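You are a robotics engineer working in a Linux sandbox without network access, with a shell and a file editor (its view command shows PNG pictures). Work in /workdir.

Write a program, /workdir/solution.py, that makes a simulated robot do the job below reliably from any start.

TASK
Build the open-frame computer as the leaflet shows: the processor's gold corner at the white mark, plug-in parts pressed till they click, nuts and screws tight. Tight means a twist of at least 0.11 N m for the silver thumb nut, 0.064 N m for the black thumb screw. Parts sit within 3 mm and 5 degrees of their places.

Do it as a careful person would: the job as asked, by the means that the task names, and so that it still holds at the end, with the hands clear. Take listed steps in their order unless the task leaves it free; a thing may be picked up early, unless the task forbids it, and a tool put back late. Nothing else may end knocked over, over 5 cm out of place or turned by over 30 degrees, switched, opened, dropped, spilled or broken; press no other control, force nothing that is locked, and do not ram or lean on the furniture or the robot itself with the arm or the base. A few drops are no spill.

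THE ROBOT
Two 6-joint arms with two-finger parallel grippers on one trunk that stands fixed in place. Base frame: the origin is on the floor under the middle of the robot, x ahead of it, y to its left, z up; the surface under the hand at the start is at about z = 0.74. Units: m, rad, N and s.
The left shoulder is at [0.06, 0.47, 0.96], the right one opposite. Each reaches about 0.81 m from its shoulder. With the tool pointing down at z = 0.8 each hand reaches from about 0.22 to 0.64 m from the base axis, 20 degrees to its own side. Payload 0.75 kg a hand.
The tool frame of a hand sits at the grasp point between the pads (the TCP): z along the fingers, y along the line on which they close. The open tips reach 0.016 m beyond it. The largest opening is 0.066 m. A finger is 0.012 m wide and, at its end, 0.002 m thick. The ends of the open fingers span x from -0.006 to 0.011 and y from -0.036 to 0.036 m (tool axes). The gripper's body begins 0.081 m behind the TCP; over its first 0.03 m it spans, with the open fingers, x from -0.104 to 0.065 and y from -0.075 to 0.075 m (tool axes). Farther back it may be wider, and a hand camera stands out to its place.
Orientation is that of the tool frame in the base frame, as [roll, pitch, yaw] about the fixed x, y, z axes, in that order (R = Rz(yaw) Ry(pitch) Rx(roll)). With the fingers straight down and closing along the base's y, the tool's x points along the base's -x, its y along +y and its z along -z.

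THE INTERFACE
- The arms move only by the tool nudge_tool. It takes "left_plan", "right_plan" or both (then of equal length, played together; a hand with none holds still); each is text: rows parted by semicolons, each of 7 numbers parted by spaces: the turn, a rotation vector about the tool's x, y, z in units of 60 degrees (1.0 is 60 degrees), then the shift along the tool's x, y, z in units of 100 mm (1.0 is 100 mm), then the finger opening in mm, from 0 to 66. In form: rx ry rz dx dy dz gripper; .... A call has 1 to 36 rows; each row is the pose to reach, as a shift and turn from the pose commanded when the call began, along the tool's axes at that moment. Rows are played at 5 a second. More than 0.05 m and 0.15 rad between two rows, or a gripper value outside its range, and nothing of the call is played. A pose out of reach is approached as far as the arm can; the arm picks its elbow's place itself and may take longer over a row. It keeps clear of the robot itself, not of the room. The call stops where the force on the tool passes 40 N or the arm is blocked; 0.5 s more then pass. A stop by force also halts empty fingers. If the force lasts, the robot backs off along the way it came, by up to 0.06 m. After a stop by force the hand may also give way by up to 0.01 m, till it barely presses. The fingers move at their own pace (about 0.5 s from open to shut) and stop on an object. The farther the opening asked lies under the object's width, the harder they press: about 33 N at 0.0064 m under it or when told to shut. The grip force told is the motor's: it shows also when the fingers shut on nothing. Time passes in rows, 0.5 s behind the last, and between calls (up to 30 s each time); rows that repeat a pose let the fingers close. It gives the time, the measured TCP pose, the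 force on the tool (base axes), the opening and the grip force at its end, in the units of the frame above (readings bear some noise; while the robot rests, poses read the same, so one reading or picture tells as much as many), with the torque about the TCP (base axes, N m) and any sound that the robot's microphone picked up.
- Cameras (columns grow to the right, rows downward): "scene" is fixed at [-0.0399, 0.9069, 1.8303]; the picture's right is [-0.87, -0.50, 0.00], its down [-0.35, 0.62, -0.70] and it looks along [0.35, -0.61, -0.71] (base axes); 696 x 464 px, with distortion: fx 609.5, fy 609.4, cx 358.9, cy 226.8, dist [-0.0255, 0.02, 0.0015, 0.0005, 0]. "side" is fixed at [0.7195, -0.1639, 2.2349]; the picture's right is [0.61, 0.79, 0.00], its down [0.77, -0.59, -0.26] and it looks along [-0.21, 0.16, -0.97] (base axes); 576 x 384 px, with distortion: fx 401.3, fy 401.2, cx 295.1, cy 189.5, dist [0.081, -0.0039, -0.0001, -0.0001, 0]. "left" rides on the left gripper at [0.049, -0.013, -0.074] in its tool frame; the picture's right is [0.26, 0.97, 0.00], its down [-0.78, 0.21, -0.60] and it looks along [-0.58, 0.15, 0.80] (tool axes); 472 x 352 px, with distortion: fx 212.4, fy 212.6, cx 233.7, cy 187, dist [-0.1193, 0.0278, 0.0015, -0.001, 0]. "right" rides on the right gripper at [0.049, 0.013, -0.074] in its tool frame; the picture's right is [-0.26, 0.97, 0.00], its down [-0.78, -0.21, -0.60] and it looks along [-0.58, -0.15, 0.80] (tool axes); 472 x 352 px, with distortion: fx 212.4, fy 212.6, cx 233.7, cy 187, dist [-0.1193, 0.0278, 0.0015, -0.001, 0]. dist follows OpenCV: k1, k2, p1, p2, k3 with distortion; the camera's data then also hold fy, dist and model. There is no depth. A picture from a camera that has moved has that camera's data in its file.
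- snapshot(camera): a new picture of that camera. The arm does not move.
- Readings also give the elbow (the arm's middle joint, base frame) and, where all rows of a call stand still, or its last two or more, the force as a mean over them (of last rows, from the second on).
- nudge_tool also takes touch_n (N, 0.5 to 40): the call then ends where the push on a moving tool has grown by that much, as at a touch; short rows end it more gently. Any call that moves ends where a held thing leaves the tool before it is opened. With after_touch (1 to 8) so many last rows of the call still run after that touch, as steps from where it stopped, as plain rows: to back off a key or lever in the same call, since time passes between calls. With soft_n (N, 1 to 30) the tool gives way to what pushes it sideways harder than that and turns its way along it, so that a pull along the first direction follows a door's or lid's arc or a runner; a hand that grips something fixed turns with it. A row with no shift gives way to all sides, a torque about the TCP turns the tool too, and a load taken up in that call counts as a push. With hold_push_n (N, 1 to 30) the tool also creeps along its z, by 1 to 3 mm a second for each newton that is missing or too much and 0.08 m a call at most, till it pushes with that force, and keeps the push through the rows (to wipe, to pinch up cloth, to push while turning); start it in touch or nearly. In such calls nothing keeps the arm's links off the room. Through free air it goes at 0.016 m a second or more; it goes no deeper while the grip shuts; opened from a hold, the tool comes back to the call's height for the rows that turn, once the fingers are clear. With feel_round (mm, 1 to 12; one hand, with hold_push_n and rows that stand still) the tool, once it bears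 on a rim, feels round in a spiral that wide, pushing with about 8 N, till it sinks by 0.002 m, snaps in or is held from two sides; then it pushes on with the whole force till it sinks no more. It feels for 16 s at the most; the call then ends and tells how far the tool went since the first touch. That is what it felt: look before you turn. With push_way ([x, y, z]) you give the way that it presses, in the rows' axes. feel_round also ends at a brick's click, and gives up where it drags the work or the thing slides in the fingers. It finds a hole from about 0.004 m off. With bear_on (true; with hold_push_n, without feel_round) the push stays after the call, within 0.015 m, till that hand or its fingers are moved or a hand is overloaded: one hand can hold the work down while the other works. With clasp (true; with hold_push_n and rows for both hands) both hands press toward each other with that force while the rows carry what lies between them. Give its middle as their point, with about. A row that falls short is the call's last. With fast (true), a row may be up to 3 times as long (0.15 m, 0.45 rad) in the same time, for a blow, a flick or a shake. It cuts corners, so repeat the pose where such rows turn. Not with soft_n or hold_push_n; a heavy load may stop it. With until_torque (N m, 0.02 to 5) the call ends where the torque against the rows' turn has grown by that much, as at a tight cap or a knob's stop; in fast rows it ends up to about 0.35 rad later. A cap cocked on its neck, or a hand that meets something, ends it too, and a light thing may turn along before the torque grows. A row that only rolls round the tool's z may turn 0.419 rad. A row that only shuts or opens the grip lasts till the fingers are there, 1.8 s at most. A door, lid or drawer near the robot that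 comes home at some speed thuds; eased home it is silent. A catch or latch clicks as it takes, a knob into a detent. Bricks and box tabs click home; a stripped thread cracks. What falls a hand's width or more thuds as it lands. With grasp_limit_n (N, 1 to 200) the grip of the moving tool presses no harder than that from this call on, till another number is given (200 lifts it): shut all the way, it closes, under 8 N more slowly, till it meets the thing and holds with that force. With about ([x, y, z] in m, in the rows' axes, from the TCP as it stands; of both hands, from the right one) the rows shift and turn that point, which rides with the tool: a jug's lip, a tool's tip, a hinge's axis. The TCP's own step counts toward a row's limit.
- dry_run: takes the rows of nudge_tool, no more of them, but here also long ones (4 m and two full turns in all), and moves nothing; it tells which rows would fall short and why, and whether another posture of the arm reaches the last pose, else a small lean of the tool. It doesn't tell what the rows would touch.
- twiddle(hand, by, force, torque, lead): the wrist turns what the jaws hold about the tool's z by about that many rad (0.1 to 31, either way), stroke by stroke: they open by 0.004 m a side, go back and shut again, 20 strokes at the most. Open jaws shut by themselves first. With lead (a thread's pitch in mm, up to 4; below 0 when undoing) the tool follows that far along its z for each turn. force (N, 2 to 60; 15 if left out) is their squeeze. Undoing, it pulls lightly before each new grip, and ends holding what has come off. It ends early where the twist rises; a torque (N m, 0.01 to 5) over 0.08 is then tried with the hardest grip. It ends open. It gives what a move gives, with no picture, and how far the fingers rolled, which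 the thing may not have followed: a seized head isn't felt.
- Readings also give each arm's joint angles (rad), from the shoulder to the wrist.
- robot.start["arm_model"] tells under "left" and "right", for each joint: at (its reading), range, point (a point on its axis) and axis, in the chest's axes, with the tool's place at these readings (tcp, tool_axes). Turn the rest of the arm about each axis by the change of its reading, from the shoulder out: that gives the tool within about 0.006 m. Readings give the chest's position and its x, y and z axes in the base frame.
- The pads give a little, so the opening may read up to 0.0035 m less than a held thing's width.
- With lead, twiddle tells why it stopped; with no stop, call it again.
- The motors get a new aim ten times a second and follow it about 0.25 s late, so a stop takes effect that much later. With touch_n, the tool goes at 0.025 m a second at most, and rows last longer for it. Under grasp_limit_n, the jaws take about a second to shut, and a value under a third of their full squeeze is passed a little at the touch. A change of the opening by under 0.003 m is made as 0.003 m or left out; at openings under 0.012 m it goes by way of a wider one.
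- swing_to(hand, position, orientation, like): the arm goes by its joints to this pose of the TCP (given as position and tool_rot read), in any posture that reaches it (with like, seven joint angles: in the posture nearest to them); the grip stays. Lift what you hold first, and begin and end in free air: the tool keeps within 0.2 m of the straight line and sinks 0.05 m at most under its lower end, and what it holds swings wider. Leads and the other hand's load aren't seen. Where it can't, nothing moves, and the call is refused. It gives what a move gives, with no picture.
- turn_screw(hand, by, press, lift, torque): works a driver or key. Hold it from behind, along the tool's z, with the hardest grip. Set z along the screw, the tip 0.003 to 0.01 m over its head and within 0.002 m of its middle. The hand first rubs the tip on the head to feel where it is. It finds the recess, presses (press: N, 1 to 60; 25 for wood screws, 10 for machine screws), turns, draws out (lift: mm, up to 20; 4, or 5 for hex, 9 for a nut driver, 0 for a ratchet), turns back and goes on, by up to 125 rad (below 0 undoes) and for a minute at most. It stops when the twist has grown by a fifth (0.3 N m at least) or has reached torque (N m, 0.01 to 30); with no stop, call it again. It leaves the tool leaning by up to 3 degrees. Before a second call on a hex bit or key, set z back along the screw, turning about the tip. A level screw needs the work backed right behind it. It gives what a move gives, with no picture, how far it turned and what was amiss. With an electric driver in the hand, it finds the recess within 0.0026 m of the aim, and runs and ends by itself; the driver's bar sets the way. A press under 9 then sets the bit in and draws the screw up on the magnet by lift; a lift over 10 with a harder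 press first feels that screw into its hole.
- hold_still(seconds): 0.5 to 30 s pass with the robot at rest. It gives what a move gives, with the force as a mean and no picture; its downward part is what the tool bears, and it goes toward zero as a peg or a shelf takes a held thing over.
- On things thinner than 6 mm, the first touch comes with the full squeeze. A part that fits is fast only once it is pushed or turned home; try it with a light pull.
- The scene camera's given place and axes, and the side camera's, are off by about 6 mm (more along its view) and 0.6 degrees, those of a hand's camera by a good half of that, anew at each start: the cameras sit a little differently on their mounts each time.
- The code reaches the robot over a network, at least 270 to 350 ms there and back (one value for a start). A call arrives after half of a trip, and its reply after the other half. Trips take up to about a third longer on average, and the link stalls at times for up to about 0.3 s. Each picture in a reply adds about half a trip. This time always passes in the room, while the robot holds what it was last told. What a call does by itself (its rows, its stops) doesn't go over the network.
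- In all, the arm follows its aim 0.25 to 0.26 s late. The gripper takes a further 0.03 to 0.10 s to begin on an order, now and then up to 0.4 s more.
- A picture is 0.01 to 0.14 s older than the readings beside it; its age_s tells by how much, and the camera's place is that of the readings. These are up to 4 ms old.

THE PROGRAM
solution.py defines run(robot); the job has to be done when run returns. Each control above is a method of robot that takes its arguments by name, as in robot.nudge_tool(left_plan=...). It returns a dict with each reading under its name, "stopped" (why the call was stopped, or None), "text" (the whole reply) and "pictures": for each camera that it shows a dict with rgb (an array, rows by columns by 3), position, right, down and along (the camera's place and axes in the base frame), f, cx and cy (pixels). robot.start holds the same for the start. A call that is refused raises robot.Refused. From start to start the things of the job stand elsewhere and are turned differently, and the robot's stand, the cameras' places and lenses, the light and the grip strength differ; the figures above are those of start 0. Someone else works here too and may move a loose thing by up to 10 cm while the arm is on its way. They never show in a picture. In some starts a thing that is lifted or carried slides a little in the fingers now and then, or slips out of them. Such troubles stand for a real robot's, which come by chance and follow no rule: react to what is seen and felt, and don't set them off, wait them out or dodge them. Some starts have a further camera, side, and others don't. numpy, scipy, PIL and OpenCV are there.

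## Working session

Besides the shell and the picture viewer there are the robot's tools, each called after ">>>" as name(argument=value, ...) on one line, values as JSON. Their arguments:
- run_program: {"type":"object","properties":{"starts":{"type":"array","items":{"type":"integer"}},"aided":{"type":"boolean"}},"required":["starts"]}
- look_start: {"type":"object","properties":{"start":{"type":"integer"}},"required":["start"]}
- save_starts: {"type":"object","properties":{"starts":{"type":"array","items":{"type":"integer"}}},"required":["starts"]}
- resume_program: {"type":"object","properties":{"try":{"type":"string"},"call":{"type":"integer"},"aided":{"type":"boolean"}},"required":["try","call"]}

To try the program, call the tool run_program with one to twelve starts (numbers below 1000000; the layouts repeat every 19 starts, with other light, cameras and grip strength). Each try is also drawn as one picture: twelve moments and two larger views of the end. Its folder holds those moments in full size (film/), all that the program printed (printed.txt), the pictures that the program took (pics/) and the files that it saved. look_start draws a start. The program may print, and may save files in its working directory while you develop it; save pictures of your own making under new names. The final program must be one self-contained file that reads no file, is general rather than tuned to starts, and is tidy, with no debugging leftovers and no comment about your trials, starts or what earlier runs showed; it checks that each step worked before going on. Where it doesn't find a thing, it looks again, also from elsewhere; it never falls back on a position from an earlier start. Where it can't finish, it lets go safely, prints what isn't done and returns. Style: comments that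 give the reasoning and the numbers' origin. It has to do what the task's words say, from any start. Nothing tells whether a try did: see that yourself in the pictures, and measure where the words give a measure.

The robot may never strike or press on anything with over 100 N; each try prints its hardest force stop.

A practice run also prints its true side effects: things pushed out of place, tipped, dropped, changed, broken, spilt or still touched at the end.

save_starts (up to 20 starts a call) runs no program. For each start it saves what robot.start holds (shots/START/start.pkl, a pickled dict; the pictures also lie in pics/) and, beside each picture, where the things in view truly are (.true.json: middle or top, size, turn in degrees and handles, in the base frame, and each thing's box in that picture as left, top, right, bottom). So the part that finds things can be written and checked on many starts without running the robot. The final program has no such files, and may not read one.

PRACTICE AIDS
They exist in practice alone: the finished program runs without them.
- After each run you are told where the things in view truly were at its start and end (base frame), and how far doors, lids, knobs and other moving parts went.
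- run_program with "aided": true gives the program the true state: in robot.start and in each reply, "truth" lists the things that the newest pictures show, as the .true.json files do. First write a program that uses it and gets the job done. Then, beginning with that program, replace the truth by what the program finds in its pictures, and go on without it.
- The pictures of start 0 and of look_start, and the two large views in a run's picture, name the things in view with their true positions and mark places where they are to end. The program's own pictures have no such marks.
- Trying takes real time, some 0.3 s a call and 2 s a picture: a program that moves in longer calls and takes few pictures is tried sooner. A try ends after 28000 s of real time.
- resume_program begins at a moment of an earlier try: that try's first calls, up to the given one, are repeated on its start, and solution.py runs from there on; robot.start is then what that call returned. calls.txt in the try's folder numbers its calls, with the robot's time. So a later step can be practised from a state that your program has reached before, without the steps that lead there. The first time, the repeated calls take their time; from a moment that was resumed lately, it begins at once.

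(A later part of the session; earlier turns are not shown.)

```bash
cd /workdir; cat src/f_arm.py src/g_bench.py
```

```text
# ----------------------------------------------------------------------------------------------
# An arm: its kinematics, where its hand truly is, and how to make its soft joints go somewhere.
# ----------------------------------------------------------------------------------------------

class Trouble(Exception):
    """A step did not work."""


class Stopped(Trouble):
    """A move ended early."""


class Link:
    """Passes calls on to the robot. It keeps track of the catches heard to take (1) or let go (-1), and of parts that slip out."""

    def __init__(self, robot):
        self.robot, self.start, self.catches, self.slips = robot, robot.start, [], 0

    def call(self, control, **arguments):
        try:
            reply = getattr(self.robot, control)(**arguments)
        except self.robot.Refused as refusal:
            raise Trouble(f'the robot refused a move: {refusal}') from refusal
        self.catches += [-1 if sound == 'pop' else 1 for sound in re.findall('snap|click|pop', str(reply.get('heard')))]
        self.slips += 'left the tool' in str(reply.get('stopped'))
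        return reply

    def clicked(self, since):
        return self.catches[since:][-1:] == [1]


class Arm:
    # From robot.start['arm_model']: the upper arm is 0.3 m long with a 0.0595 m crank, the forearm
    # 0.3 m, and the TCP lies 0.2 m beyond the wrist. The joints are waist, shoulder, elbow, forearm
    # roll, wrist bend and wrist roll.
    UPPER, CRANK, FORE, HAND = np.hypot(0.0595, 0.3), np.arctan2(0.0595, 0.3), 0.3, 0.2
    OPEN = 66 * MM
    # Their ranges, less a margin; the elbow and the wrist are also kept from going straight.
    LOW = np.array([-1.9, -1.7, 0.5, -2.95, 0.25, -2.95])
    HIGH = np.array([1.9, 1.15, 2.9, 2.95, 2.1, 2.95])
    # Measured on the joints (rad): how far each gives for 1 N m, and the half width of its friction.
    # The signs let the joints' shares of a wobble largely cancel at the hand.
    GIVE = np.array([9, 7, 9, 25, 22, 55]) * 1e-3
    FRICTION = np.array([8, 18, -18, -10, 10, -10]) * 1e-3
    # Fitted to the rest positions across the workspace: each joint's sag for the upper arm, forearm and hand.
    SAG = np.array([[0, 52, 0, 0, 0, 0], [0, 43, 37, 0, 0, 0], [0, 3, 4, 8.5, 6.7, 0]]) * 1e-3

    def __init__(self, link, side, belief):
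        self.link, self.side, self.belief = link, side, belief
        self.sign = 1 if side == 'left' else -1
        self.shoulder = np.array([0.06, 0.47 * self.sign, 0.96])
        self.held, self.grasp, self.slips, self.reply = None, 0, 0, link.start
        self.q = self.ik(self.reading())
        self.width, self.opening = link.start[side + '_width'], self.OPEN
        # The readings are off mainly by a steady angle at each joint; the rest changes with the posture.
        self.offsets = belief.new(np.zeros(6), np.diag((np.array([1.2, 1.2, 1.2, 2.5, 1.8, 2.5]) * DEG) ** 2))
        self.rest = belief.new(np.zeros(6), REST)
        self.mount = belief.new(inv(self.reading()) @ camera_pose(link.start['pictures'][side]), spread(3, 0.4))
        self.command = self.fk(self.q - self.sag(self.q))

    def links(self, q):
        """For joint angles: the turns of the waist, the forearm, the rolled forearm and the tool; the elbow, the wrist."""
        q = np.moveaxis(q, -1, 0)
        waist = spin(2, q[0])
        fore = waist @ spin(1, q[1] + q[2])
        rolled = fore @ spin(2, q[3])
        elbow = self.shoulder + (waist @ spin(1, q[1] + self.CRANK))[..., 2] * self.UPPER
        return waist, fore, rolled, rolled @ spin(1, q[4]) @ spin(2, q[5]), elbow, elbow + fore[..., 2] * self.FORE

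    def fk(self, q):
        *_, tool, _, wrist = self.links(q)
        return pose(tool, wrist + tool[..., 2] * self.HAND)

    def ik(self, T):
        """The elbow-up posture; a pose out of reach gets a straight elbow, which is outside LOW."""
        w = T[..., :3, 3] - T[..., :3, 2] * self.HAND - self.shoulder
        bend = np.arccos(np.clip(((w ** 2).sum(-1) - self.UPPER ** 2 - self.FORE ** 2) / (2 * self.UPPER * self.FORE), -1, 1))
        heading = np.arctan2(w[..., 1], w[..., 0])
        lean = (np.arctan2(np.hypot(w[..., 0], w[..., 1]), w[..., 2])
                - np.arctan2(self.FORE * np.sin(bend), self.UPPER + self.FORE * np.cos(bend)))
        M = (spin(2, heading) @ spin(1, lean + bend)).swapaxes(-1, -2) @ T[..., :3, :3]
        return np.stack([heading, lean - self.CRANK, bend + self.CRANK, np.arctan2(M[..., 1, 2], M[..., 0, 2]),
                         np.arccos(np.clip(M[..., 2, 2], -1, 1)), np.arctan2(M[..., 2, 1], -M[..., 2, 0])], -1)

    def jacobian(self, q):
        waist, fore, rolled, tool, elbow, wrist = self.links(q)
        axes = np.array([Z, waist[:, 1], waist[:, 1], fore[:, 2], rolled[:, 1], tool[:, 2]])
        levers = wrist + tool[:, 2] * self.HAND - [self.shoulder, self.shoulder, elbow, wrist, wrist, wrist]
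        return np.vstack([np.cross(axes, levers).T, axes.T])

    def leeway(self, q):
        return np.minimum(q - self.LOW, self.HIGH - q).min(-1)

    def reading(self):
        return pose(Rotation.from_euler('xyz', self.reply[self.side + '_tool_rot']).as_matrix(),
                    self.reply[self.side + '_position'])

    def hand_at(self, q):
        """Where the hand truly is when the joints read q."""
        return changed(self.fk(q + self.offsets.value), self.rest.value)

    def joints_for(self, hand):
        return self.ik(changed(hand, -self.rest.value)) - self.offsets.value

    @property
    def hand(self):
        return self.hand_at(self.q)

    @property
    def tip(self):
        return apply(self.hand, TIP)

    @property
    def force(self):
        return np.array(self.reply[self.side + '_contact_force'])

    def errors(self, q):
        """How the hand's true pose depends on the filter's errors."""
        return self.jacobian(q) @ self.offsets.J + self.rest.J

    def carried(self, estimate, q):
        """The same for something that rides with the hand."""
        R = self.hand_at(q)[:3, :3]
        return lever(R @ estimate.value[:3, 3]) @ self.errors(q) + both(R) @ estimate.J

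    def take(self, reply):
        """Takes in new readings. The unsteady part of the error is a new one after some 0.15 m or 0.6 rad."""
        before, self.reply = self.fk(self.q), reply
        self.q, self.width = self.ik(self.reading()), reply[self.side + '_width']
        step = change(before, self.reading())
        kept = np.exp(-norm(step[:3]) / 0.15 - norm(step[3:]) / 0.6)
        self.belief.redefine(self.rest, self.rest.value * kept, self.rest.J * kept, REST * (1 - kept ** 2))
        if self.held:
            self.belief.loosen(self.held.estimate, spread(0.5, 0.7) * (1 - kept))

    def sag(self, q):
        """How far the joints rest beyond their command, under the weight of the arm and of what it holds."""
        *_, tool, elbow, wrist = self.links(q)
        J = self.jacobian(q)
        moments = np.cross([elbow - self.shoulder, wrist - elbow, tool[:, 2]], -Z) @ J[3:]
        sag = (self.SAG * moments).sum(0)
        if self.held:
            weight = -Z * 9.81 * self.held.part.mass
            arm = tool @ apply(self.held.estimate.value, self.held.part.centre)
            sag += self.GIVE * (J.T @ np.r_[weight, np.cross(arm, weight)])
        return sag

    def wobbling(self, rows, size, fade=6):
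        """The rows with a wobble that fades out after them. It shakes each joint to the middle of its friction."""
        sizes = np.r_[np.ones(len(rows)), 1 - np.arange(1, fade + 1) / fade] * size
        return [*rows, *[rows[-1]] * fade] + self.FRICTION * (sizes * (-1) ** np.arange(len(sizes)))[:, None]

    def resync(self, share=1.0):
        """After a wobble in free air the joints rest at their command plus the sag, which tells what the command is."""
        self.command = changed(self.command, share * change(self.command, self.fk(self.q - self.sag(self.q))))

    def play(self, joints, opening=None, **options):
        """Sends commanded joint angles as rows, 36 to a call."""
        self.opening = self.opening if opening is None else opening
        poses = [self.command]
        for T in self.fk(np.array(joints)):
            back = change(T, poses[-1])
            count = 1 + int(max(norm(back[:3]) / 0.049, norm(back[3:]) / 0.148))  # the longest row allowed
            poses += list(changed(T, np.arange(count)[::-1, None] / count * back))
        for first in range(1, len(poses), 36):
            steps = inv(self.command) @ np.array(poses[first:first + 36])
            self.send(turn_of(steps[:, :3, :3]), steps[:, :3, 3], **options)

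    def roll(self, angle, opening, step=0.41, **options):
        """Brings the fingers to an opening, then turns the wrist alone, by up to step in a row."""
        self.opening = opening
        turns = np.linspace(0, angle, int(abs(angle) / step) + 2)[:, None] * Z
        self.send(turns, 0 * turns, **options)

    def send(self, turns, shifts, **options):
        rows = np.c_[turns / (60 * DEG), shifts / 0.1, [round(self.opening / MM, 2)] * len(turns)]
        plan = '; '.join(' '.join(f'{number:.6f}' for number in row) for row in rows)
        self.take(self.link.call('nudge_tool', **{self.side + '_plan': plan}, **options))
        self.command = self.command @ pose(turn(turns[-1]), shifts[-1])
        if self.reply['stopped']:  # Then the robot holds the arm where it is.
            self.command = self.fk(self.q - self.sag(self.q))
            raise Stopped(self.reply['stopped'])
        if self.held and self.opening <= self.grasp and not self.holds():
            raise Trouble(f'the {self.held.kind} has slipped out')

    def holds(self):
        """Whether the fingers are still on what they took. For something as thin as a tab, the opening does not tell."""
        return self.width > self.grasp - 3.5 * MM if self.grasp > 4 * MM else self.slips == self.link.slips

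    def hover(self):
        """Asks for just the pose that the arm is in, so that it pushes on nothing."""
        self.play([self.q - self.sag(self.q)])


# ----------------------------------------------------------------------------------------------
# The bench: what lies where, as the hands' cameras have seen it.
# ----------------------------------------------------------------------------------------------

class Thing:
    """Its estimate is a pose in the tool frame while an arm holds it, on its base once it is built in, else in the base frame."""

    def __init__(self, name, belief):
        self.name, self.kind, self.estimate = name, name.rstrip(' 12'), belief.new(np.eye(4), 0)
        self.part, self.found, self.arm, self.base = PARTS[self.kind], False, None, None
        self.tried = []  # the poses from which a hand has reached for it
        self.spots = []  # where it was last planned to be set down on its way
        self.misfits = 0  # how often it has not been seen where it should be

    @property
    def T(self):
        return (self.arm.hand if self.arm else self.base.T if self.base else np.eye(4)) @ self.estimate.value

    @property
    def J(self):
        if self.base:
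            R = self.base.T[:3, :3]
            return lever(R @ self.estimate.value[:3, 3]) @ self.base.J + both(R) @ self.estimate.J
        return self.arm.carried(self.estimate, self.arm.q) if self.arm else self.estimate.J

    @property
    def centre(self):
        return apply(self.T, self.part.centre)


class Bench:
    def __init__(self, robot):
        self.link, self.belief = Link(robot), Filter()
        self.arms = [Arm(self.link, side, self.belief) for side in ('left', 'right')]
        names = [kind + number for kind in PARTS for number in ((' 1', ' 2') if kind in ('nut', 'memory', 'screw') else ('',))]
        self.things = {name: Thing(name, self.belief) for name in names}

    def other(self, arm):
        return self.arms[arm is self.arms[0]]

    def view(self, arm, picture=None):
        view = View(picture or self.link.call('snapshot', camera=arm.side)['pictures'][arm.side])
        view.arm, view.q, view.postures = arm, arm.q, [(each, each.q, each.width) for each in self.arms]
        return self.refresh(view)

    def refresh(self, view):
        """Gives a view the latest poses: of its camera, and of every known shape but its own hand's body."""
        view.T = view.arm.hand_at(view.q) @ view.arm.mount.value
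        view.scene = {'table': (TABLE_TOP, np.eye(4)), 'stand': (STAND, np.eye(4))}
        view.scene.update({name: (thing.part.shape, thing.T) for name, thing in self.things.items() if thing.found})
        for arm, q, width in view.postures:
            view.scene[arm.side + ' fingers'] = (fingers(round(width / MM * 2) / 2), arm.hand_at(q))
            if arm is not view.arm:
                view.scene['other hand'] = (BODY, arm.hand_at(q))
        return view

    def fit(self, view, name, J):
        """Fits a shape whose pose has the errors J; returns the fit and the means to take it into the filter."""
        T = self.refresh(view).scene[name][1]
        carry = lever(T[:3, 3] - view.T[:3, 3])
        J = J - carry @ view.arm.carried(view.arm.mount, view.q)
        # The filter no longer holds the unsteady error of a hand that has moved on since the picture.
        cov = self.belief.doubt(J) + FIT + (0 if view.q is view.arm.q else 2 * carry @ REST @ carry.T)
        fit = Fit(view, name, T, cov)
        return fit, lambda: self.belief.update(J, cov, change(T, fit.T), fit.info)

    def track(self, thing, view, least=0.16):
        """Corrects a thing's pose by a view, if it fits there; returns the fit."""
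        fit, accept = self.fit(view, thing.name, thing.J)
        if fit.quality > least:
            accept()
        return fit

    def track_fingers(self, view):
        """The fingers in a hand's own picture tell how its camera sits."""
        fit, accept = self.fit(view, view.arm.side + ' fingers', view.arm.errors(view.q))
        if fit.quality > 0.2:
            accept()
        return fit

    def put(self, thing, T, cov, J=None):
        """Says where a loose thing is."""
        thing.found, thing.base = True, None
        self.belief.redefine(thing.estimate, T, thing.estimate.J * 0 if J is None else J, cov)

    def put_on(self, thing, base, local, cov):
        """Says where a thing sits on its base; from here on it moves with that."""
        self.put(thing, local, cov)
        thing.base = base
```

```bash
cd /workdir; cat src/h_moves.py; cat src/z_run.txt
```

```text
# ----------------------------------------------------------------------------------------------
# Moving about: what is free, a way there, and rows that the soft joints follow closely.
# ----------------------------------------------------------------------------------------------

LIMB = Shape(rod('hand', (0, 0), 38, (-30, 330), sides=8))


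@functools.lru_cache(maxsize=8)
def hand_cloud(opening_mm):
    """Points on the hand, each with the room that it needs: the fingertips none, the far parts more."""
    finger = Shape(FINGER + PAD)
    tip, root = finger.cloud(2.2 * MM), finger.cloud(8 * MM)
    one = np.vstack([tip[tip[:, 2] > 0], root[root[:, 2] <= 0]]) + Y * opening_mm / 2 * MM
    points = np.vstack([one, one * [1, -1, 1], BODY.cloud(22 * MM)])
    return points, np.clip(-points[:, 2] * 0.06, 0, 8 * MM)


def effort(q):
    """A price for a posture: the arm is clumsy with a nearly straight elbow or wrist, and near its limits."""
    leeway = np.minimum(q - Arm.LOW, Arm.HIGH - q)
    return np.where(leeway.min(-1) > 0, np.exp(-np.maximum(leeway, 0) / 0.25) @ [1, 1, 1.5, 1, 1.5, 1], np.inf)


def travel(a, b):
    """About how many seconds lie between two postures."""
    return (np.abs(b - a) * [2.2, 2, 1.6, 1.4, 1.4, 1.4]).max(-1)


class Mover(Bench):
    SAFE = 24 * MM  # the room kept on the way, where the ends allow it: a moving hand strays by a centimetre or more

    def __init__(self, robot):
        super().__init__(robot)
        self.floor = TABLE + 0.15  # nothing on the bench is taller; lowered once the bench has been seen

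    def obstacles(self, arm, skip=(), other=True):
        found = [(STAND, np.eye(4))] + [(t.part.shape, t.T) for t in self.things.values() if t.found and t.arm is not arm and t not in skip]
        if other:
            other = self.other(arm)
            *_, elbow, wrist = other.links(other.q)
            found += [(BODY, other.hand), (fingers(round(other.width / MM)), other.hand),
                      *((LIMB, pose(aligning(Z, b - a), a)) for a, b in ((other.shoulder, elbow), (elbow, wrist)))]
        return found

    def room(self, points, needs, obstacles):
        """For each set of points: the least gap, less what each point needs, to the table and the obstacles."""
        flat = points.reshape(-1, 3).astype(np.float32)
        # There may be a wall beyond the ends of the stand.
        gap = np.minimum(np.minimum(flat[:, 2] - self.floor, 0.635 - np.abs(flat[:, 1])), Shape.REACH)
        for shape, T in obstacles:
            corners = apply(T, shape.outline)
            low, high = corners.min(0) - Shape.REACH, corners.max(0) + Shape.REACH
            near = np.nonzero(flat[:, 2] < high[2])[0]
            near = near[((flat[near] > low) & (flat[near] < high)).all(1)]
            if len(near):
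                gap[near] = np.minimum(gap[near], shape.gap(apply(inv(T), flat[near])))
        return (gap.reshape(points.shape[:-1]) - needs).min(-1)

    def hand_room(self, arm, q, opening, obstacles, load=None):
        """The same for the arm in each of these postures; load is more points that ride with the hand."""
        points, needs = hand_cloud(round(opening / MM))
        if load is not None:
            points, needs = np.vstack([points, load]), np.r_[needs, np.zeros(len(load))]
        points = apply(arm.hand_at(q), points)
        *_, elbow, wrist = arm.links(q)
        forearm = elbow[:, None] + np.linspace(0.3, 1, 8)[:, None] * (wrist - elbow)[:, None]
        # The hand must also miss its own upper arm.
        upper = (elbow - arm.shoulder)[:, None]
        offset = points[:, ::4] - arm.shoulder
        along = np.clip((offset * upper).sum(2, keepdims=True) / arm.UPPER ** 2, 0, 1)
        return np.minimum.reduce([self.room(points, needs, obstacles), self.room(forearm, 0, obstacles) * 3 - 60 * MM,
                                  np.linalg.norm(offset - along * upper, axis=2).min(1) - 60 * MM])

    def path_room(self, arm, path):
        load = apply(arm.held.estimate.value, arm.held.part.cloud) if arm.held else None
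        return self.hand_room(arm, path, arm.width, self.obstacles(arm), load)

    @staticmethod
    def through(postures, seconds=0.06):
        """Postures close together along straight lines in the joints."""
        return np.vstack([postures[:1]] + [np.linspace(a, b, int(travel(a, b) / seconds) + 2)[1:]
                                           for a, b in zip(postures, postures[1:])])

    def is_free(self, arm, postures, end_rooms, safe):
        for seconds in (0.35, 0.06):
            path = self.through(postures, seconds)
            gone = np.r_[0, np.cumsum(travel(path[:-1], path[1:]))]
            gained = np.maximum(np.array([gone, gone[-1] - gone]) - 0.25, 0) * 1.5 * safe
            wanted = np.minimum((end_rooms[:, None] + gained).min(0) - 2 * MM, safe)
            if (self.path_room(arm, path) < wanted).any():
                return False
        return True

    def rising(self, arm, q):
        """Postures 2 cm apart that take the hand up: aslant where something is close, and inward as far as the reach calls for."""
        heights, T = np.arange(0, 0.21, 0.02)[:, None, None], arm.fk(q)
        inward = unit((arm.shoulder - T[:3, 3]) * [1, 1, 0]) * np.arange(0, 0.2, 0.005)[:, None]
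        best = None
        for slant in (0 * X, *(rz(np.arange(0, 360, 45)) @ X / 2)):
            options = arm.ik(moved(T, Z * heights + slant * np.minimum(heights, 0.06) + inward))
            way = [q, *(np.clip(o[np.argmax(o[:, 2] > arm.LOW[2])], arm.LOW, arm.HIGH) for o in options[1:])]
            rooms = np.minimum(self.path_room(arm, self.through(way[:6], 0.08)[1:]), 12 * MM)
            if best is None or rooms.min() + rooms.mean() > best[0]:
                best = rooms.min() + rooms.mean(), way
            if (np.diff(rooms) > -0.5 * MM).all():
                break
        return best[1]

    def route(self, arm, goal):
        """Postures to pass on a free way to the goal: straight, else over the top, else by a random detour."""
        end_rooms = self.path_room(arm, np.array([arm.q, goal]))
        if self.is_free(arm, [arm.q, goal], end_rooms, self.SAFE):
            return [arm.q, goal]
        ups, downs = self.rising(arm, arm.q), self.rising(arm, goal)
        ways = [ups[:a + 1] + downs[b::-1] for a, b in itertools.product((0, 2, 4, 6, 10), repeat=2)]
        ways.sort(key=lambda way: travel(np.array(way[:-1]), np.array(way[1:])).sum())
        for a, b in RANDOM.integers(11, size=(40, 2)):
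            middle = (ups[a] + downs[b]) / 2 + RANDOM.normal(size=6) * [0.4, 0.3, 0.3, 0.5, 0.4, 0.5]
            ways.append([*ups[:a + 1], np.clip(middle, arm.LOW, arm.HIGH), *downs[b::-1]])
        for safe, way in itertools.product((self.SAFE, self.SAFE / 2, self.SAFE / 4, 0), ways):
            if self.is_free(arm, way, end_rooms, safe):
                return way
        raise Trouble('no free way for the arm')

    def follow(self, arm, path, speeds, opening=None, wobble=0):
        """Plays a fine path at these speeds (m a row). Each joint is led by its friction in the way that it goes."""
        poses = arm.fk(path)
        shift = np.linalg.norm(np.diff(poses[:, :3, 3], axis=0), axis=1)
        angle = np.linalg.norm(turn_of(poses[1:, :3, :3] @ poses[:-1, :3, :3].swapaxes(1, 2)), axis=1)
        time = np.maximum(np.maximum(shift / speeds, angle / np.minimum(0.11, speeds * 6)), travel(path[:-1], path[1:]) / 0.25)
        time = np.r_[0, np.cumsum(time + 1e-6)]
        ticks = np.linspace(0, time[-1], int(time[-1]) + 2)
        rows = np.stack([np.interp(ticks, time, joint) for joint in path.T], 1)
        lead = np.tanh(np.diff(rows, axis=0) / 1.5e-3) * np.abs(arm.FRICTION) * 0.75
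        rows = [q - arm.sag(q) for q in rows[1:]]
        if wobble:
            rows = arm.wobbling(rows, wobble)
        else:
            rows = [*(rows + lead), rows[-1] + lead[-1], rows[-1]]
        arm.play(rows, opening)

    def go(self, arm, goal, opening=None):
        """To a posture by a free way, slower where there is little room."""
        path = self.through(self.route(arm, goal))
        speeds = np.clip(self.path_room(arm, path)[1:] * 1.5, 10 * MM, 40 * MM)
        self.follow(arm, path, speeds, opening)

    def rise(self, arm):
        self.follow(arm, self.through(self.rising(arm, arm.q)[:3]), 10 * MM)

    def park(self, arm):
        """Folds an arm up over its own end of the bench."""
        goal = np.array([0.0, -0.55, 1.9, 0.0, 1.5, 0.0])
        if travel(arm.q, goal) > 0.1:
            self.go(arm, goal)

    def clear_for(self, arm, *places):
        """Takes the other arm away if it is near these places."""
        other = self.other(arm)
        if not other.held and min(norm((other.hand[:3, 3] - place)[:2]) for place in places) < 0.33:
            self.park(other)

    def note(self, *words):
        pass

    def slide(self, arm, hand, speed=12 * MM, opening=None, wobble=0):
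        """Takes the hand straight to a pose."""
        step = change(arm.hand, hand)
        shares = np.linspace(0, 1, 3 + int(norm(step[:3]) / (4 * MM) + norm(step[3:]) / 0.03))
        path = arm.joints_for(changed(arm.hand, shares[:, None] * step))
        if arm.leeway(path).min() < -0.15:
            raise Trouble('a straight move is out of reach')
        self.follow(arm, path, speed, opening, wobble)

    def viewpoint(self, arm, target, distance, elevations=(75, 60, 45), points=None, price=None, skip=None, avoid=()):
        """A posture that shows the target in the half of the picture that the fingers leave free."""
        azimuth, elevation, roll = (a.ravel() * DEG for a in np.meshgrid(np.arange(0, 360, 20), elevations, np.arange(0, 360, 20)))
        R = spin(2, azimuth) @ spin(1, np.pi / 2 + elevation) @ spin(2, roll)
        cameras = pose(R @ aligning([0, -0.25, 1], Z), target - R[..., 2] * distance)
        q = arm.joints_for(cameras @ inv(arm.mount.value))
        cost = effort(q) + 0.3 * travel(arm.q, q) + 0.3 * (elevations[0] * DEG - elevation) + (price(cameras) if price else 0)
        obstacles, best = self.obstacles(arm, [skip]), None
        order = np.argsort(cost)[:np.isfinite(cost).sum()]
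        for first in range(0, len(order), 30):
            batch = order[first:first + 30]
            for k in batch[self.hand_room(arm, q[batch], arm.OPEN, self.obstacles(arm) + list(avoid)) > 15 * MM]:
                hidden = 0 if points is None else self.hidden(cameras[k, :3, 3], points, obstacles)
                if best is None or cost[k] + 4 * hidden < best[0]:
                    best = cost[k] + 4 * hidden, q[k]
            if best and (best[0] < cost[batch[-1]] or first > 200):
                break
        if best is None:
            raise Trouble('no place to look from')
        return best[1]

    @staticmethod
    def hidden(eye, points, obstacles):
        """The share of the points that an eye cannot see."""
        covered = np.zeros(len(points), bool)
        for shape, T in obstacles:
            hit, depth, *_ = shape.cast(apply(inv(T), eye), (points - eye) @ T[:3, :3])
            covered[hit[depth < 0.96]] = True
        return covered.mean()


def run(robot):
    builder, left = Builder(robot), list(STEPS)
    try:
        builder.survey()
        while left:
            builder.install(left[0])
            left.pop(0)
        builder.check_catches()
        print('The computer is built.')
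    except Trouble as trouble:
        print(f'Not finished: {trouble}.' + (' Not fitted: ' + ', '.join(step.name for step in left) + '.') * bool(left))
    finally:
        builder.finish()
```

```bash
cd /workdir; cat src/k_build.py
```

```text
# ----------------------------------------------------------------------------------------------
# Building the computer.
# ----------------------------------------------------------------------------------------------

# A part's seat on its base, and two heights above the seat (mm): where the part meets the rim of
# its place, and where it has surely got in. twist is what a thread is tightened to (N m).
Step = collections.namedtuple('Step', 'name seat entry inside clicks twist base', defaults=(False, 0, 'frame'))
STEPS = [
    Step('processor', at(0, 0, 21.4), 2.6, 1.2),
    Step('socket frame', at(0, 0, 24.1), 13, 11),
    Step('nut 1', at(0, -44, 30.1), 6.6, 4.7, twist=0.115),
    Step('nut 2', at(0, 44, 30.1), 6.6, 4.7, twist=0.115),
    Step('heat shield', at(53, 0, 21.5), 3.2, 2.4, True),
    Step('memory 1', at(5, 92.2, 19.2), 5.6, 4.2, True),
    Step('memory 2', at(5, 118.2, 19.2), 5.6, 4.2, True),
    Step('cooler', at(0, 0, 26.4), 3.7, 2.8, True),
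    Step('fan', at(-35, 0, 31), 32, 29, base='cooler'),
    Step('sound card', at(153, -39.8, 18.6), 7.2, 5.6, True),
    Step('graphics card', at(90, -8, 18.6), 7.2, 5.6, True),
    Step('screw 1', at(98, -116.6, 114.6), 10, 7, twist=0.07),
    Step('screw 2', at(160.5, -116.6, 114.6), 10, 7, twist=0.07),
    Step('disk', at(115, 166.1, 9), 20.4, 18.6, True)]


def leaning_hands(point, leans):
    """Poses of the hand with its tips on a point, at every yaw and leaning every way by these angles; and the angles."""
    options = [(lean, way, yaw) for lean in leans for way in (range(0, 360, 30) if lean else [0]) for yaw in range(0, 360, 15)]
    lean, way, yaw = np.array(options, float).T
    return pose(rz(way) @ ry(180 + lean) @ rz(way - yaw), point) @ pose(p=-TIP), lean


class Builder(Handler):
    def seats(self, step):
        """The poses that count as seated, in the base's frame."""
        part = self.things[step.name].part
        return step.seat @ (pose(rz(np.arange(0, 360, 15))) if part.round else part.likes)

    def offset(self, step):
        """How far a part is from its seat: the shift (mm, along the base's axes) and the angle (degrees)."""
        thing = self.things[step.name]
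        local = inv(self.things[step.base].T) @ thing.T
        d = min((change(seat, local) for seat in self.seats(step)), key=lambda d: norm(d[3:]))
        return d[:3] / MM, (angle_between(local[:3, 2], Z) if thing.part.round else norm(d[3:])) / DEG

    def report(self, word, step):
        arm = self.things[step.name].arm
        local = inv(self.things[step.base].T) @ self.things[step.name].T
        d = min((change(seat, local) for seat in self.seats(step)), key=lambda d: norm(d[3:]))
        self.note(word, d[:3] / MM, d[3:] / DEG, *((arm.force, arm.width * 1e3) if arm else ()))

    def sits(self, step):
        """Whether a part is in its place, or as far in as it gets before it is pressed or turned."""
        shift, angle = self.offset(step)
        if step.name == 'fan':  # Between its guides it can only be at their foot, and it is hard to see against the fins.
            return norm(shift[:2]) < 6 and shift[2] < 10 and angle < 8
        height = step.inside + 1 + bool(step.twist) / 2 if step.clicks or step.twist else min(step.inside + 0.5, 2.5)
        return norm(shift[:2]) < 3 and shift[2] < height and angle < (15 if step.twist else 6)

    def build_in(self, step, seated):
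        """From here on a part moves with its base. A nut or screw stands on its thread, which is 4.4 mm long."""
        thing, base = self.things[step.name], self.things[step.base]
        local = inv(base.T) @ thing.T
        seat = min(self.seats(step), key=lambda seat: norm(change(seat, local)[3:]))
        if seated:
            self.put_on(thing, base, seat, spread(0.7, 1))
        else:
            self.put_on(thing, base, moved(seat, Z * 4.4 * MM) if step.twist else local, spread(1, 1.5))

    def look_on(self, arms, step):
        things = [self.things[name] for name in (step.base, step.name) if name != 'frame']
        if things[-1].arm:
            self.loosen_grip(things[-1], 1.5)
        fits = [self.glance(arm, *things).fits[-1] for arm in arms]
        self.note('looked', [(fit.quality, fit.weight) for fit in fits])
        return max(fit.quality for fit in fits)

    def feel_in(self, step, wanted):
        """Sets a part lightly on the rim of its place, and moves it round in growing rings until it sinks in."""
        thing = self.things[step.name]
        self.push(thing.arm, wanted(step.entry), [0, 0, 0, 1, 2, 3], thing.T[:3, 3], 1.5)
        self.report('down', step)
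        drift, n = np.zeros(3), np.arange(16)
        for k in range(4):
            shift, _ = self.offset(step)
            if k and shift[2] < step.inside + 1 and norm(shift[:2]) < 1.5:
                break
            drift -= 0.5 * self.things[step.base].T[:3, :2] @ shift[:2] * MM
            ring = (spin(2, n * 0.55 + k) @ X) * (1.2 + 0.6 * k) * MM * np.minimum(1, np.minimum(n + 1, 15 - n) / 2)[:, None]
            self.push(thing.arm, moved(wanted(shift[2] - 0.5), drift + ring), [3] * len(n), thing.T[:3, 3], 1.5)
            self.report('ring', step)

    def press(self, arm, hand, point, most, since):
        """Presses harder step by step until a catch is heard to take, then eases off. The robot stops by itself at 40 N."""
        with contextlib.suppress(Stopped):
            for force in np.arange(6, 28, 3.5):
                self.push(arm, hand, force - np.array([2, 1, 0]), point)
                self.note('press', force, (arm.hand - hand)[:3, 3] / MM, arm.force)
                if self.link.clicked(since) or norm(arm.force) > most or (arm.hand - hand)[2, 3] < -5 * MM:
                    break
            self.push(arm, arm.hand, np.linspace(force, 1, 4)[1:], point)

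    def press_home(self, step, wanted, since):
        """Presses a held part till it clicks. One that sticks on the bevel beside its slot is rocked across the slot.

        The rocking grows slowly, so that the part creeps into the slot before it can slide off the rim.
        """
        thing = self.things[step.name]
        arm, n = thing.arm, np.arange(25)
        # A torque of more than some 0.3 N m would prise the fingers apart.
        across = unit(arm.hand[:3, 1] * [1, 1, 0]) * 0.3 / max((arm.tip - thing.T[:3, 3])[2], 27 * MM)
        for k, share in enumerate((0, 0.6, 0.85, 1, 1)):
            if share:
                sway = np.sin(n * np.pi / 4) * np.linspace(share - 0.3, share, len(n))
                with contextlib.suppress(Stopped):
                    self.push(arm, wanted(self.offset(step)[0][2] - 1), np.minimum(5 + 3 * n, 10), thing.T[:3, 3], aside=across * sway[:, None])
                self.report('rocked', step)
            shift = self.offset(step)[0]
            astray = norm(shift[:2]) > 3.5
            self.press(arm, wanted(shift[2] - 3), thing.T[:3, 3], 0 if astray else 20 + 1.5 * k, since)
            if astray or self.link.clicked(since):
                return

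    def insert(self, step, seat):
        """Puts the held part into its place, presses it home if it has a catch, and lets go."""
        thing, base = self.things[step.name], self.things[step.base]
        arm, things, since = thing.arm, [base, thing][step.base == 'frame':], len(self.link.catches)
        # The fan's top ends level with the cooler's, which leaves no room for a finger. It slides down the rest of its guides by itself.
        last = 16 if step.name == 'fan' else step.inside - 1 if step.twist else 0

        def wanted(height):
            # The fan slides down along the cooler's fins, so it comes toward them from the side.
            aside = -base.T[:3, 0] * max(height - step.entry - 4, 0) * 0.7 * (step.name == 'fan')
            return self.hand_for(arm, moved(base.T @ seat, (Z * height + aside) * MM))

        self.clear_for(arm, base.T[:3, 3], (base.T @ seat)[:3, 3])
        self.go(arm, arm.joints_for(wanted(step.entry + 27)))
        arms = self.watch(arm, thing, (step.entry + 27) * MM)
        self.look_on(arms, step)
        self.report('over', step)
        # A part that is in but has not clicked is left to the fingertips only after more tries; a memory module might fall over.
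        patience = 5 if thing.kind == 'memory' else int(step.clicks)
        for attempt in range(patience + 3):
            # The memory's slots have posts at their ends that stand 10 mm above the rim.
            hover = step.entry + (13 if thing.kind == 'memory' else 7)
            self.settle(arm, lambda: wanted(hover), things, 1.0 * MM, 3.5 * MM, 4)
            self.look_on(arms[:1], step)
            self.report('hover', step)
            if norm(self.offset(step)[0][:2]) > 1.8 or self.offset(step)[1] > 2:
                self.settle(arm, lambda: wanted(hover), things, 1.0 * MM, 3.5 * MM, 3)
            self.feel_in(step, wanted)
            self.look_on(arms, step)
            self.report('seen', step)
            shift, angle = self.offset(step)
            if shift[2] > step.entry + 1 + 2 * step.clicks or norm(shift[:2]) > 3 or angle > 7:
                continue
            heights = np.r_[np.arange(shift[2], last, -2), min(last, shift[2])]
            self.push(arm, np.array([wanted(height) for height in heights]), [3 * (last < 10)] * len(heights), thing.T[:3, 3], 1.5)
            self.report('slid', step)
            if step.clicks:
                self.press_home(step, wanted, since)
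            if self.link.clicked(since):
                break
            self.look_on(arms, step)
            self.report('home?', step)
            shift = self.offset(step)[0]
            enough = step.inside + 1 + attempt / 4 if step.twist else max(last + 3, min(step.inside, 3))
            if shift[2] < enough and norm(shift[:2]) < 3 + last / 5 and attempt >= patience:
                self.push(arm, arm.hand, [2 * (last < 10), 1 * (last < 10)], thing.T[:3, 3])
                break
        else:
            self.slide(arm, wanted(step.entry + 27))
            raise Trouble(f'the {thing.kind} does not go in')
        self.release(arm)
        self.belief.loosen(self.things['frame'].estimate, pushed(0.5))
        if not self.link.clicked(since):
            thing.estimate.value = moved(thing.T, -Z * (self.offset(step)[0][2] - 2) * MM * (step.name == 'fan'))
            self.belief.loosen(thing.estimate, spread(np.array([0.7, 0.7, 0.5 + last / 4]), 1))
            self.look_on(arms, step)
            self.report('let go', step)
            if not self.sits(step):
                raise Trouble(f'the {thing.kind} does not sit in its place')
        self.build_in(step, self.link.clicked(since) or not (step.clicks or step.twist))

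    def press_top(self, step):
        """Presses a part home with the shut fingertips."""
        thing = self.things[step.name]
        hands, lean = leaning_hands(apply(thing.T, np.r_[thing.part.centre[:2], thing.part.shape.high[:, 2].max()]), (0, 10, 20, 30))
        # The tips are longest along the tool's x, so that goes across a narrow top.
        long_side = (self.things[step.base].T @ step.seat)[:3, np.argmax(np.ptp(thing.part.shape.outline, axis=0)[:2])]
        arm, k = self.best_hand(hands, (lean / 20) ** 2 + 2 * np.abs(hands[:, :3, 0] @ long_side), 4 * MM, [thing])
        local = inv(thing.T) @ hands[k]
        self.clear_for(arm, thing.T[:3, 3])
        self.go(arm, arm.joints_for(moved(thing.T @ local, Z * 35 * MM)), 35 * MM)
        self.look_on([arm], step)
        self.report('to press', step)
        if not self.sits(step):
            self.put(thing, thing.T, spread(2, 2), thing.J)
            raise Trouble(f'the {thing.kind} does not sit in its place')
        arm.opening = 3 * MM
        self.settle(arm, lambda: moved(thing.T @ local, Z * 9 * MM), [], 1.2 * MM, 4 * MM)
        since = len(self.link.catches)
        self.push(arm, thing.T @ local, [0, 0, 1, 2, 3], arm.tip)
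        self.press(arm, moved(thing.T @ local, Z * ((arm.hand - thing.T @ local)[2, 3] - 3 * MM)), arm.tip, 28, since)
        self.slide(arm, moved(arm.hand, Z * 35 * MM))
        self.belief.loosen(self.things['frame'].estimate, pushed(0.5))
        self.belief.loosen(thing.estimate, spread(np.array([0.5, 0.5, 2]), 1))

    def latch(self, step, since):
        """Presses a part till it clicks. If twice is not enough, it is taken out and put in anew."""
        thing = self.things[step.name]
        for attempt in range(6):
            if self.link.clicked(since):
                return self.build_in(step, True)
            if attempt == 2:
                self.put(thing, thing.T, spread(1, 1), thing.J)
                self.bring(step, True)
            elif attempt < 5:
                self.press_top(step)
        raise Trouble(f'the {thing.kind} does not click')

    def tighten(self, step):
        """Turns a nut or screw down by strokes of nearly a full turn of the wrist; its thread takes some six turns.

        The pads roll off a head that stands still for 0.6 rad. So a long stroke ends at the first sign
        of a twist, and the full twist is then given by slow, short strokes, each from a fresh grip.
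        """
        thing = self.things[step.name]
        width, tips = thing.part.grips[0].width, Z * (thing.part.shape.high[:, 2].max() - 8 * MM)
        wide, shut = width + 12 * MM, 0 if thing.kind == 'nut' else width - 8 * MM
        hands, lean = leaning_hands(apply(thing.T, tips), (0, 3, 6, 9, 12, 15, 18))
        arm, k = self.best_hand(hands, lean / 2, wide - 2 * MM, [thing])
        self.park(self.other(arm))
        self.approach(arm, thing, inv(thing.T) @ hands[k], wide)
        self.note('twist', arm.side, arm.hand[:3, 2], (arm.tip - apply(thing.T, tips)) * 1e3, arm.q)

        def stroke(start, angle, pace, twist, press=False):
            """Whether the twist was reached."""
            arm.hover()
            arm.roll(start - arm.q[5], wide)
            self.note('off', (apply(thing.T, tips) - arm.tip) * 1e3)
            if norm(apply(thing.T, tips) - arm.tip) > 3 * MM:
                self.settle(arm, lambda: moved(arm.hand, apply(thing.T, tips) - arm.tip), [], 1.5 * MM, 2.2 * MM)
            self.fingers_to(arm, shut, 1)
            if not -2.6 * MM < arm.width - width < 3 * MM:
                self.put(thing, thing.T, spread(2, 5), thing.J)
                raise Trouble(f'the {thing.kind} is not on its thread')
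            if press:
                self.push(arm, arm.hand, [2, 4], arm.tip)
            with contextlib.suppress(Stopped):
                arm.roll(angle, shut, pace, until_torque=twist)
            self.note('rolled', arm.q[5] - start, arm.width * 1e3, arm.reply[arm.side + '_grasp_force'], arm.reply[arm.side + '_wrist_torque'], arm.reply[arm.side + '_contact_force'])
            sunk = min((arm.q[5] - start) / (2 * np.pi) * 0.7 * MM, (thing.estimate.value - step.seat)[2, 3])
            thing.estimate.value = moved(thing.estimate.value, -Z * sunk)
            return 'torque' in str(arm.reply['stopped'])

        low, high = arm.LOW[5] + 0.05, arm.HIGH[5] - 0.05
        for count in range(13):
            stroke(low, high - low, 0.2, 0.04, count in (0, 1, 8, 9))
            start = np.clip(arm.q[5], low, high - 0.9)
            if arm.reply['stopped'] and any(stroke(start, 0.5, 0.03, step.twist) for _ in range(3)):
                # A little more, for a margin: the pads slip before they can harm the thread.
                with contextlib.suppress(Stopped):
                    arm.roll(0.15, shut, 0.03)
                self.note('tight', arm.width * 1e3, arm.reply[arm.side + '_wrist_torque'])
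                break
        else:
            self.put(thing, thing.T, spread(2, 5), thing.J)
            raise Trouble(f'the {thing.kind} does not get tight')
        arm.hover()
        self.release(arm)
        self.belief.loosen(self.things['frame'].estimate, pushed(1))
        self.build_in(step, True)

    def find_again(self, step):
        """A part that was lost sight of is mostly where it last was, or has dropped into its place."""
        thing = self.things[step.name]
        if thing.centre[2] > TABLE:
            poses, seat = [thing.T], self.things[step.base].T @ step.seat
            if norm(thing.centre - apply(seat, thing.part.centre)) < 0.06:
                poses += [moved(seat, Z * height * MM) for height in (0, step.inside)]
            if thing.name in HOLDERS and norm(thing.centre - apply(self.in_holder(thing)[0], thing.part.centre)) < 0.06:
                poses.append(self.in_holder(thing)[0])
            if thing.part.round and len(poses) == 1:
                return self.find(thing)
            thing.found, views = True, []
            for _ in range(2):
                views.append(self.look(thing.centre, min(0.115 + 1.5 * thing.part.shape.radius, 0.27), (60, 45, 75), earlier=views, skip=thing))
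            thing.found = False
            evidence = self.evidence(views)
            guesses = [self.weigh(thing, evidence, T, spread(2 + 0.03 * thing.part.shape.radius / MM, 4), lying=T is poses[0]) for T in poses]
            self.note('again', *[f'{g.merit:.2f}/{g.colour:.2f}' for g in guesses])
            for guess in sorted(guesses, key=lambda guess: -guess.merit):
                if guess.colour > 0.3 and self.adopt(thing, guess, 0.4):
                    return
        self.find(thing)

    def bring(self, step, anew=False):
        """Takes a part to its place, by way of other grips if need be. With anew it is first taken out of that place."""
        thing, base = self.things[step.name], self.things[step.base]
        lift = Z * step.inside * MM * bool(step.twist or step.name == 'fan')
        for _ in range(8):
            if not thing.arm:
                self.check_trays()
            if not thing.found:
                self.find_again(step)
            if step.name == 'processor' and not thing.arm:
                self.find_gold(thing)
            if not (thing.arm or anew) and self.sits(step):
                return self.build_in(step, not (step.clicks or step.twist))
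            leg = self.plan(thing, moved(base.T @ self.seats(step), lift))
            self.note('LEG', step.name, leg.arm.side, leg.cost, leg.last, (thing.T @ leg.grip.hand)[:3, 2], (leg.goal @ leg.grip.carried)[:3, 2],
                      leg.goal[:3, 3], leg.goal[2, :3], leg.grip.hand is leg.grip.carried, 'DRAG' * leg.grip.drags)
            seat = inv(base.T) @ moved(leg.goal, -lift)
            if leg.grip.drags:
                self.drag(thing, leg)
                continue
            if not thing.arm:
                self.pick(thing, leg)
                if norm(change(inv(leg.grip.carried), thing.estimate.value)[3:]) > 10 * DEG:
                    continue
            if leg.last:
                return self.insert(step, seat)
            self.set_down(thing, leg)
        raise Trouble(f'the {thing.kind} could not be turned the right way up')

    def recover(self, thing):
        """After a mishap: takes the hands away from what they touch, and doubts what may have moved."""
        for arm in self.arms:
            with contextlib.suppress(Trouble):
                arm.hover()
            close = self.path_room(arm, arm.q[None])[0] < 12 * MM
            if arm.held and not arm.holds():
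                self.detach(arm)
            with contextlib.suppress(Trouble):
                if close and not arm.held:
                    self.release(arm)
            with contextlib.suppress(Trouble):
                if close or arm.held:
                    self.rise(arm)
        if thing.arm:
            self.find_swing(thing, inv(thing.estimate.value), np.arange(-36, 37, 6), [thing.arm])
        frame = self.things['frame']
        if norm((thing.centre - frame.centre)[:2]) < 0.25:
            self.belief.loosen(frame.estimate, pushed(2))
            with contextlib.suppress(Trouble):
                self.look(frame.centre, 0.3, (70, 55))
        thing.found = bool(thing.arm or thing.base)

    def install(self, step):
        thing, since = self.things[step.name], len(self.link.catches)
        thing.found &= not thing.part.round  # So far a nut or screw is only known roughly.
        for attempt in range(7):
            try:
                if not thing.base:
                    self.bring(step, step.clicks and attempt % 2 and not self.link.clicked(since))
                if step.name == 'processor':
                    self.find_gold(thing)
                    if not self.sits(step):
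                        self.put(thing, thing.T, spread(1, 1), thing.J)
                        raise Trouble('its gold corner is not at the mark')
                if step.twist:
                    self.tighten(step)
                if step.clicks:
                    self.latch(step, since)
                return
            except Trouble as trouble:
                print(f'{step.name}: {trouble}; trying again')
                self.note('TROUBLE', step.name, trouble)
                self.recover(thing)
        raise Trouble(f'the {thing.kind} could not be fitted')

    def check_catches(self):
        """If a catch was heard to let go, all the plug-in parts are pressed again until it has taken."""
        steps = [step for step in STEPS if step.clicks]
        for step in steps[::-1]:
            if sum(self.link.catches) < len(steps):
                with contextlib.suppress(Trouble):
                    self.press_top(step)
        if sum(self.link.catches) < len(steps):
            raise Trouble('a plug-in part has come loose again')

    def let_go(self, arm):
        """Puts what a hand holds back into its holder or on a free spot; failing that, on whatever is under it."""
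        thing = arm.held
        try:
            goals = self.spots(thing)[:20] if thing.part.stands else self.in_holder(thing)[0][None]
            self.set_down(thing, self.plan(thing, goals))
        except Trouble:
            if arm.held:
                with contextlib.suppress(Trouble):
                    arm.play(arm.ik(moved(arm.command, -Z * np.arange(1, 36)[:, None] * 8 * MM)), touch_n=8)
                self.release(arm)

    def finish(self):
        for arm in self.arms:
            with contextlib.suppress(Trouble):
                if arm.held:
                    self.let_go(arm)
            with contextlib.suppress(Trouble):
                self.park(arm)
```

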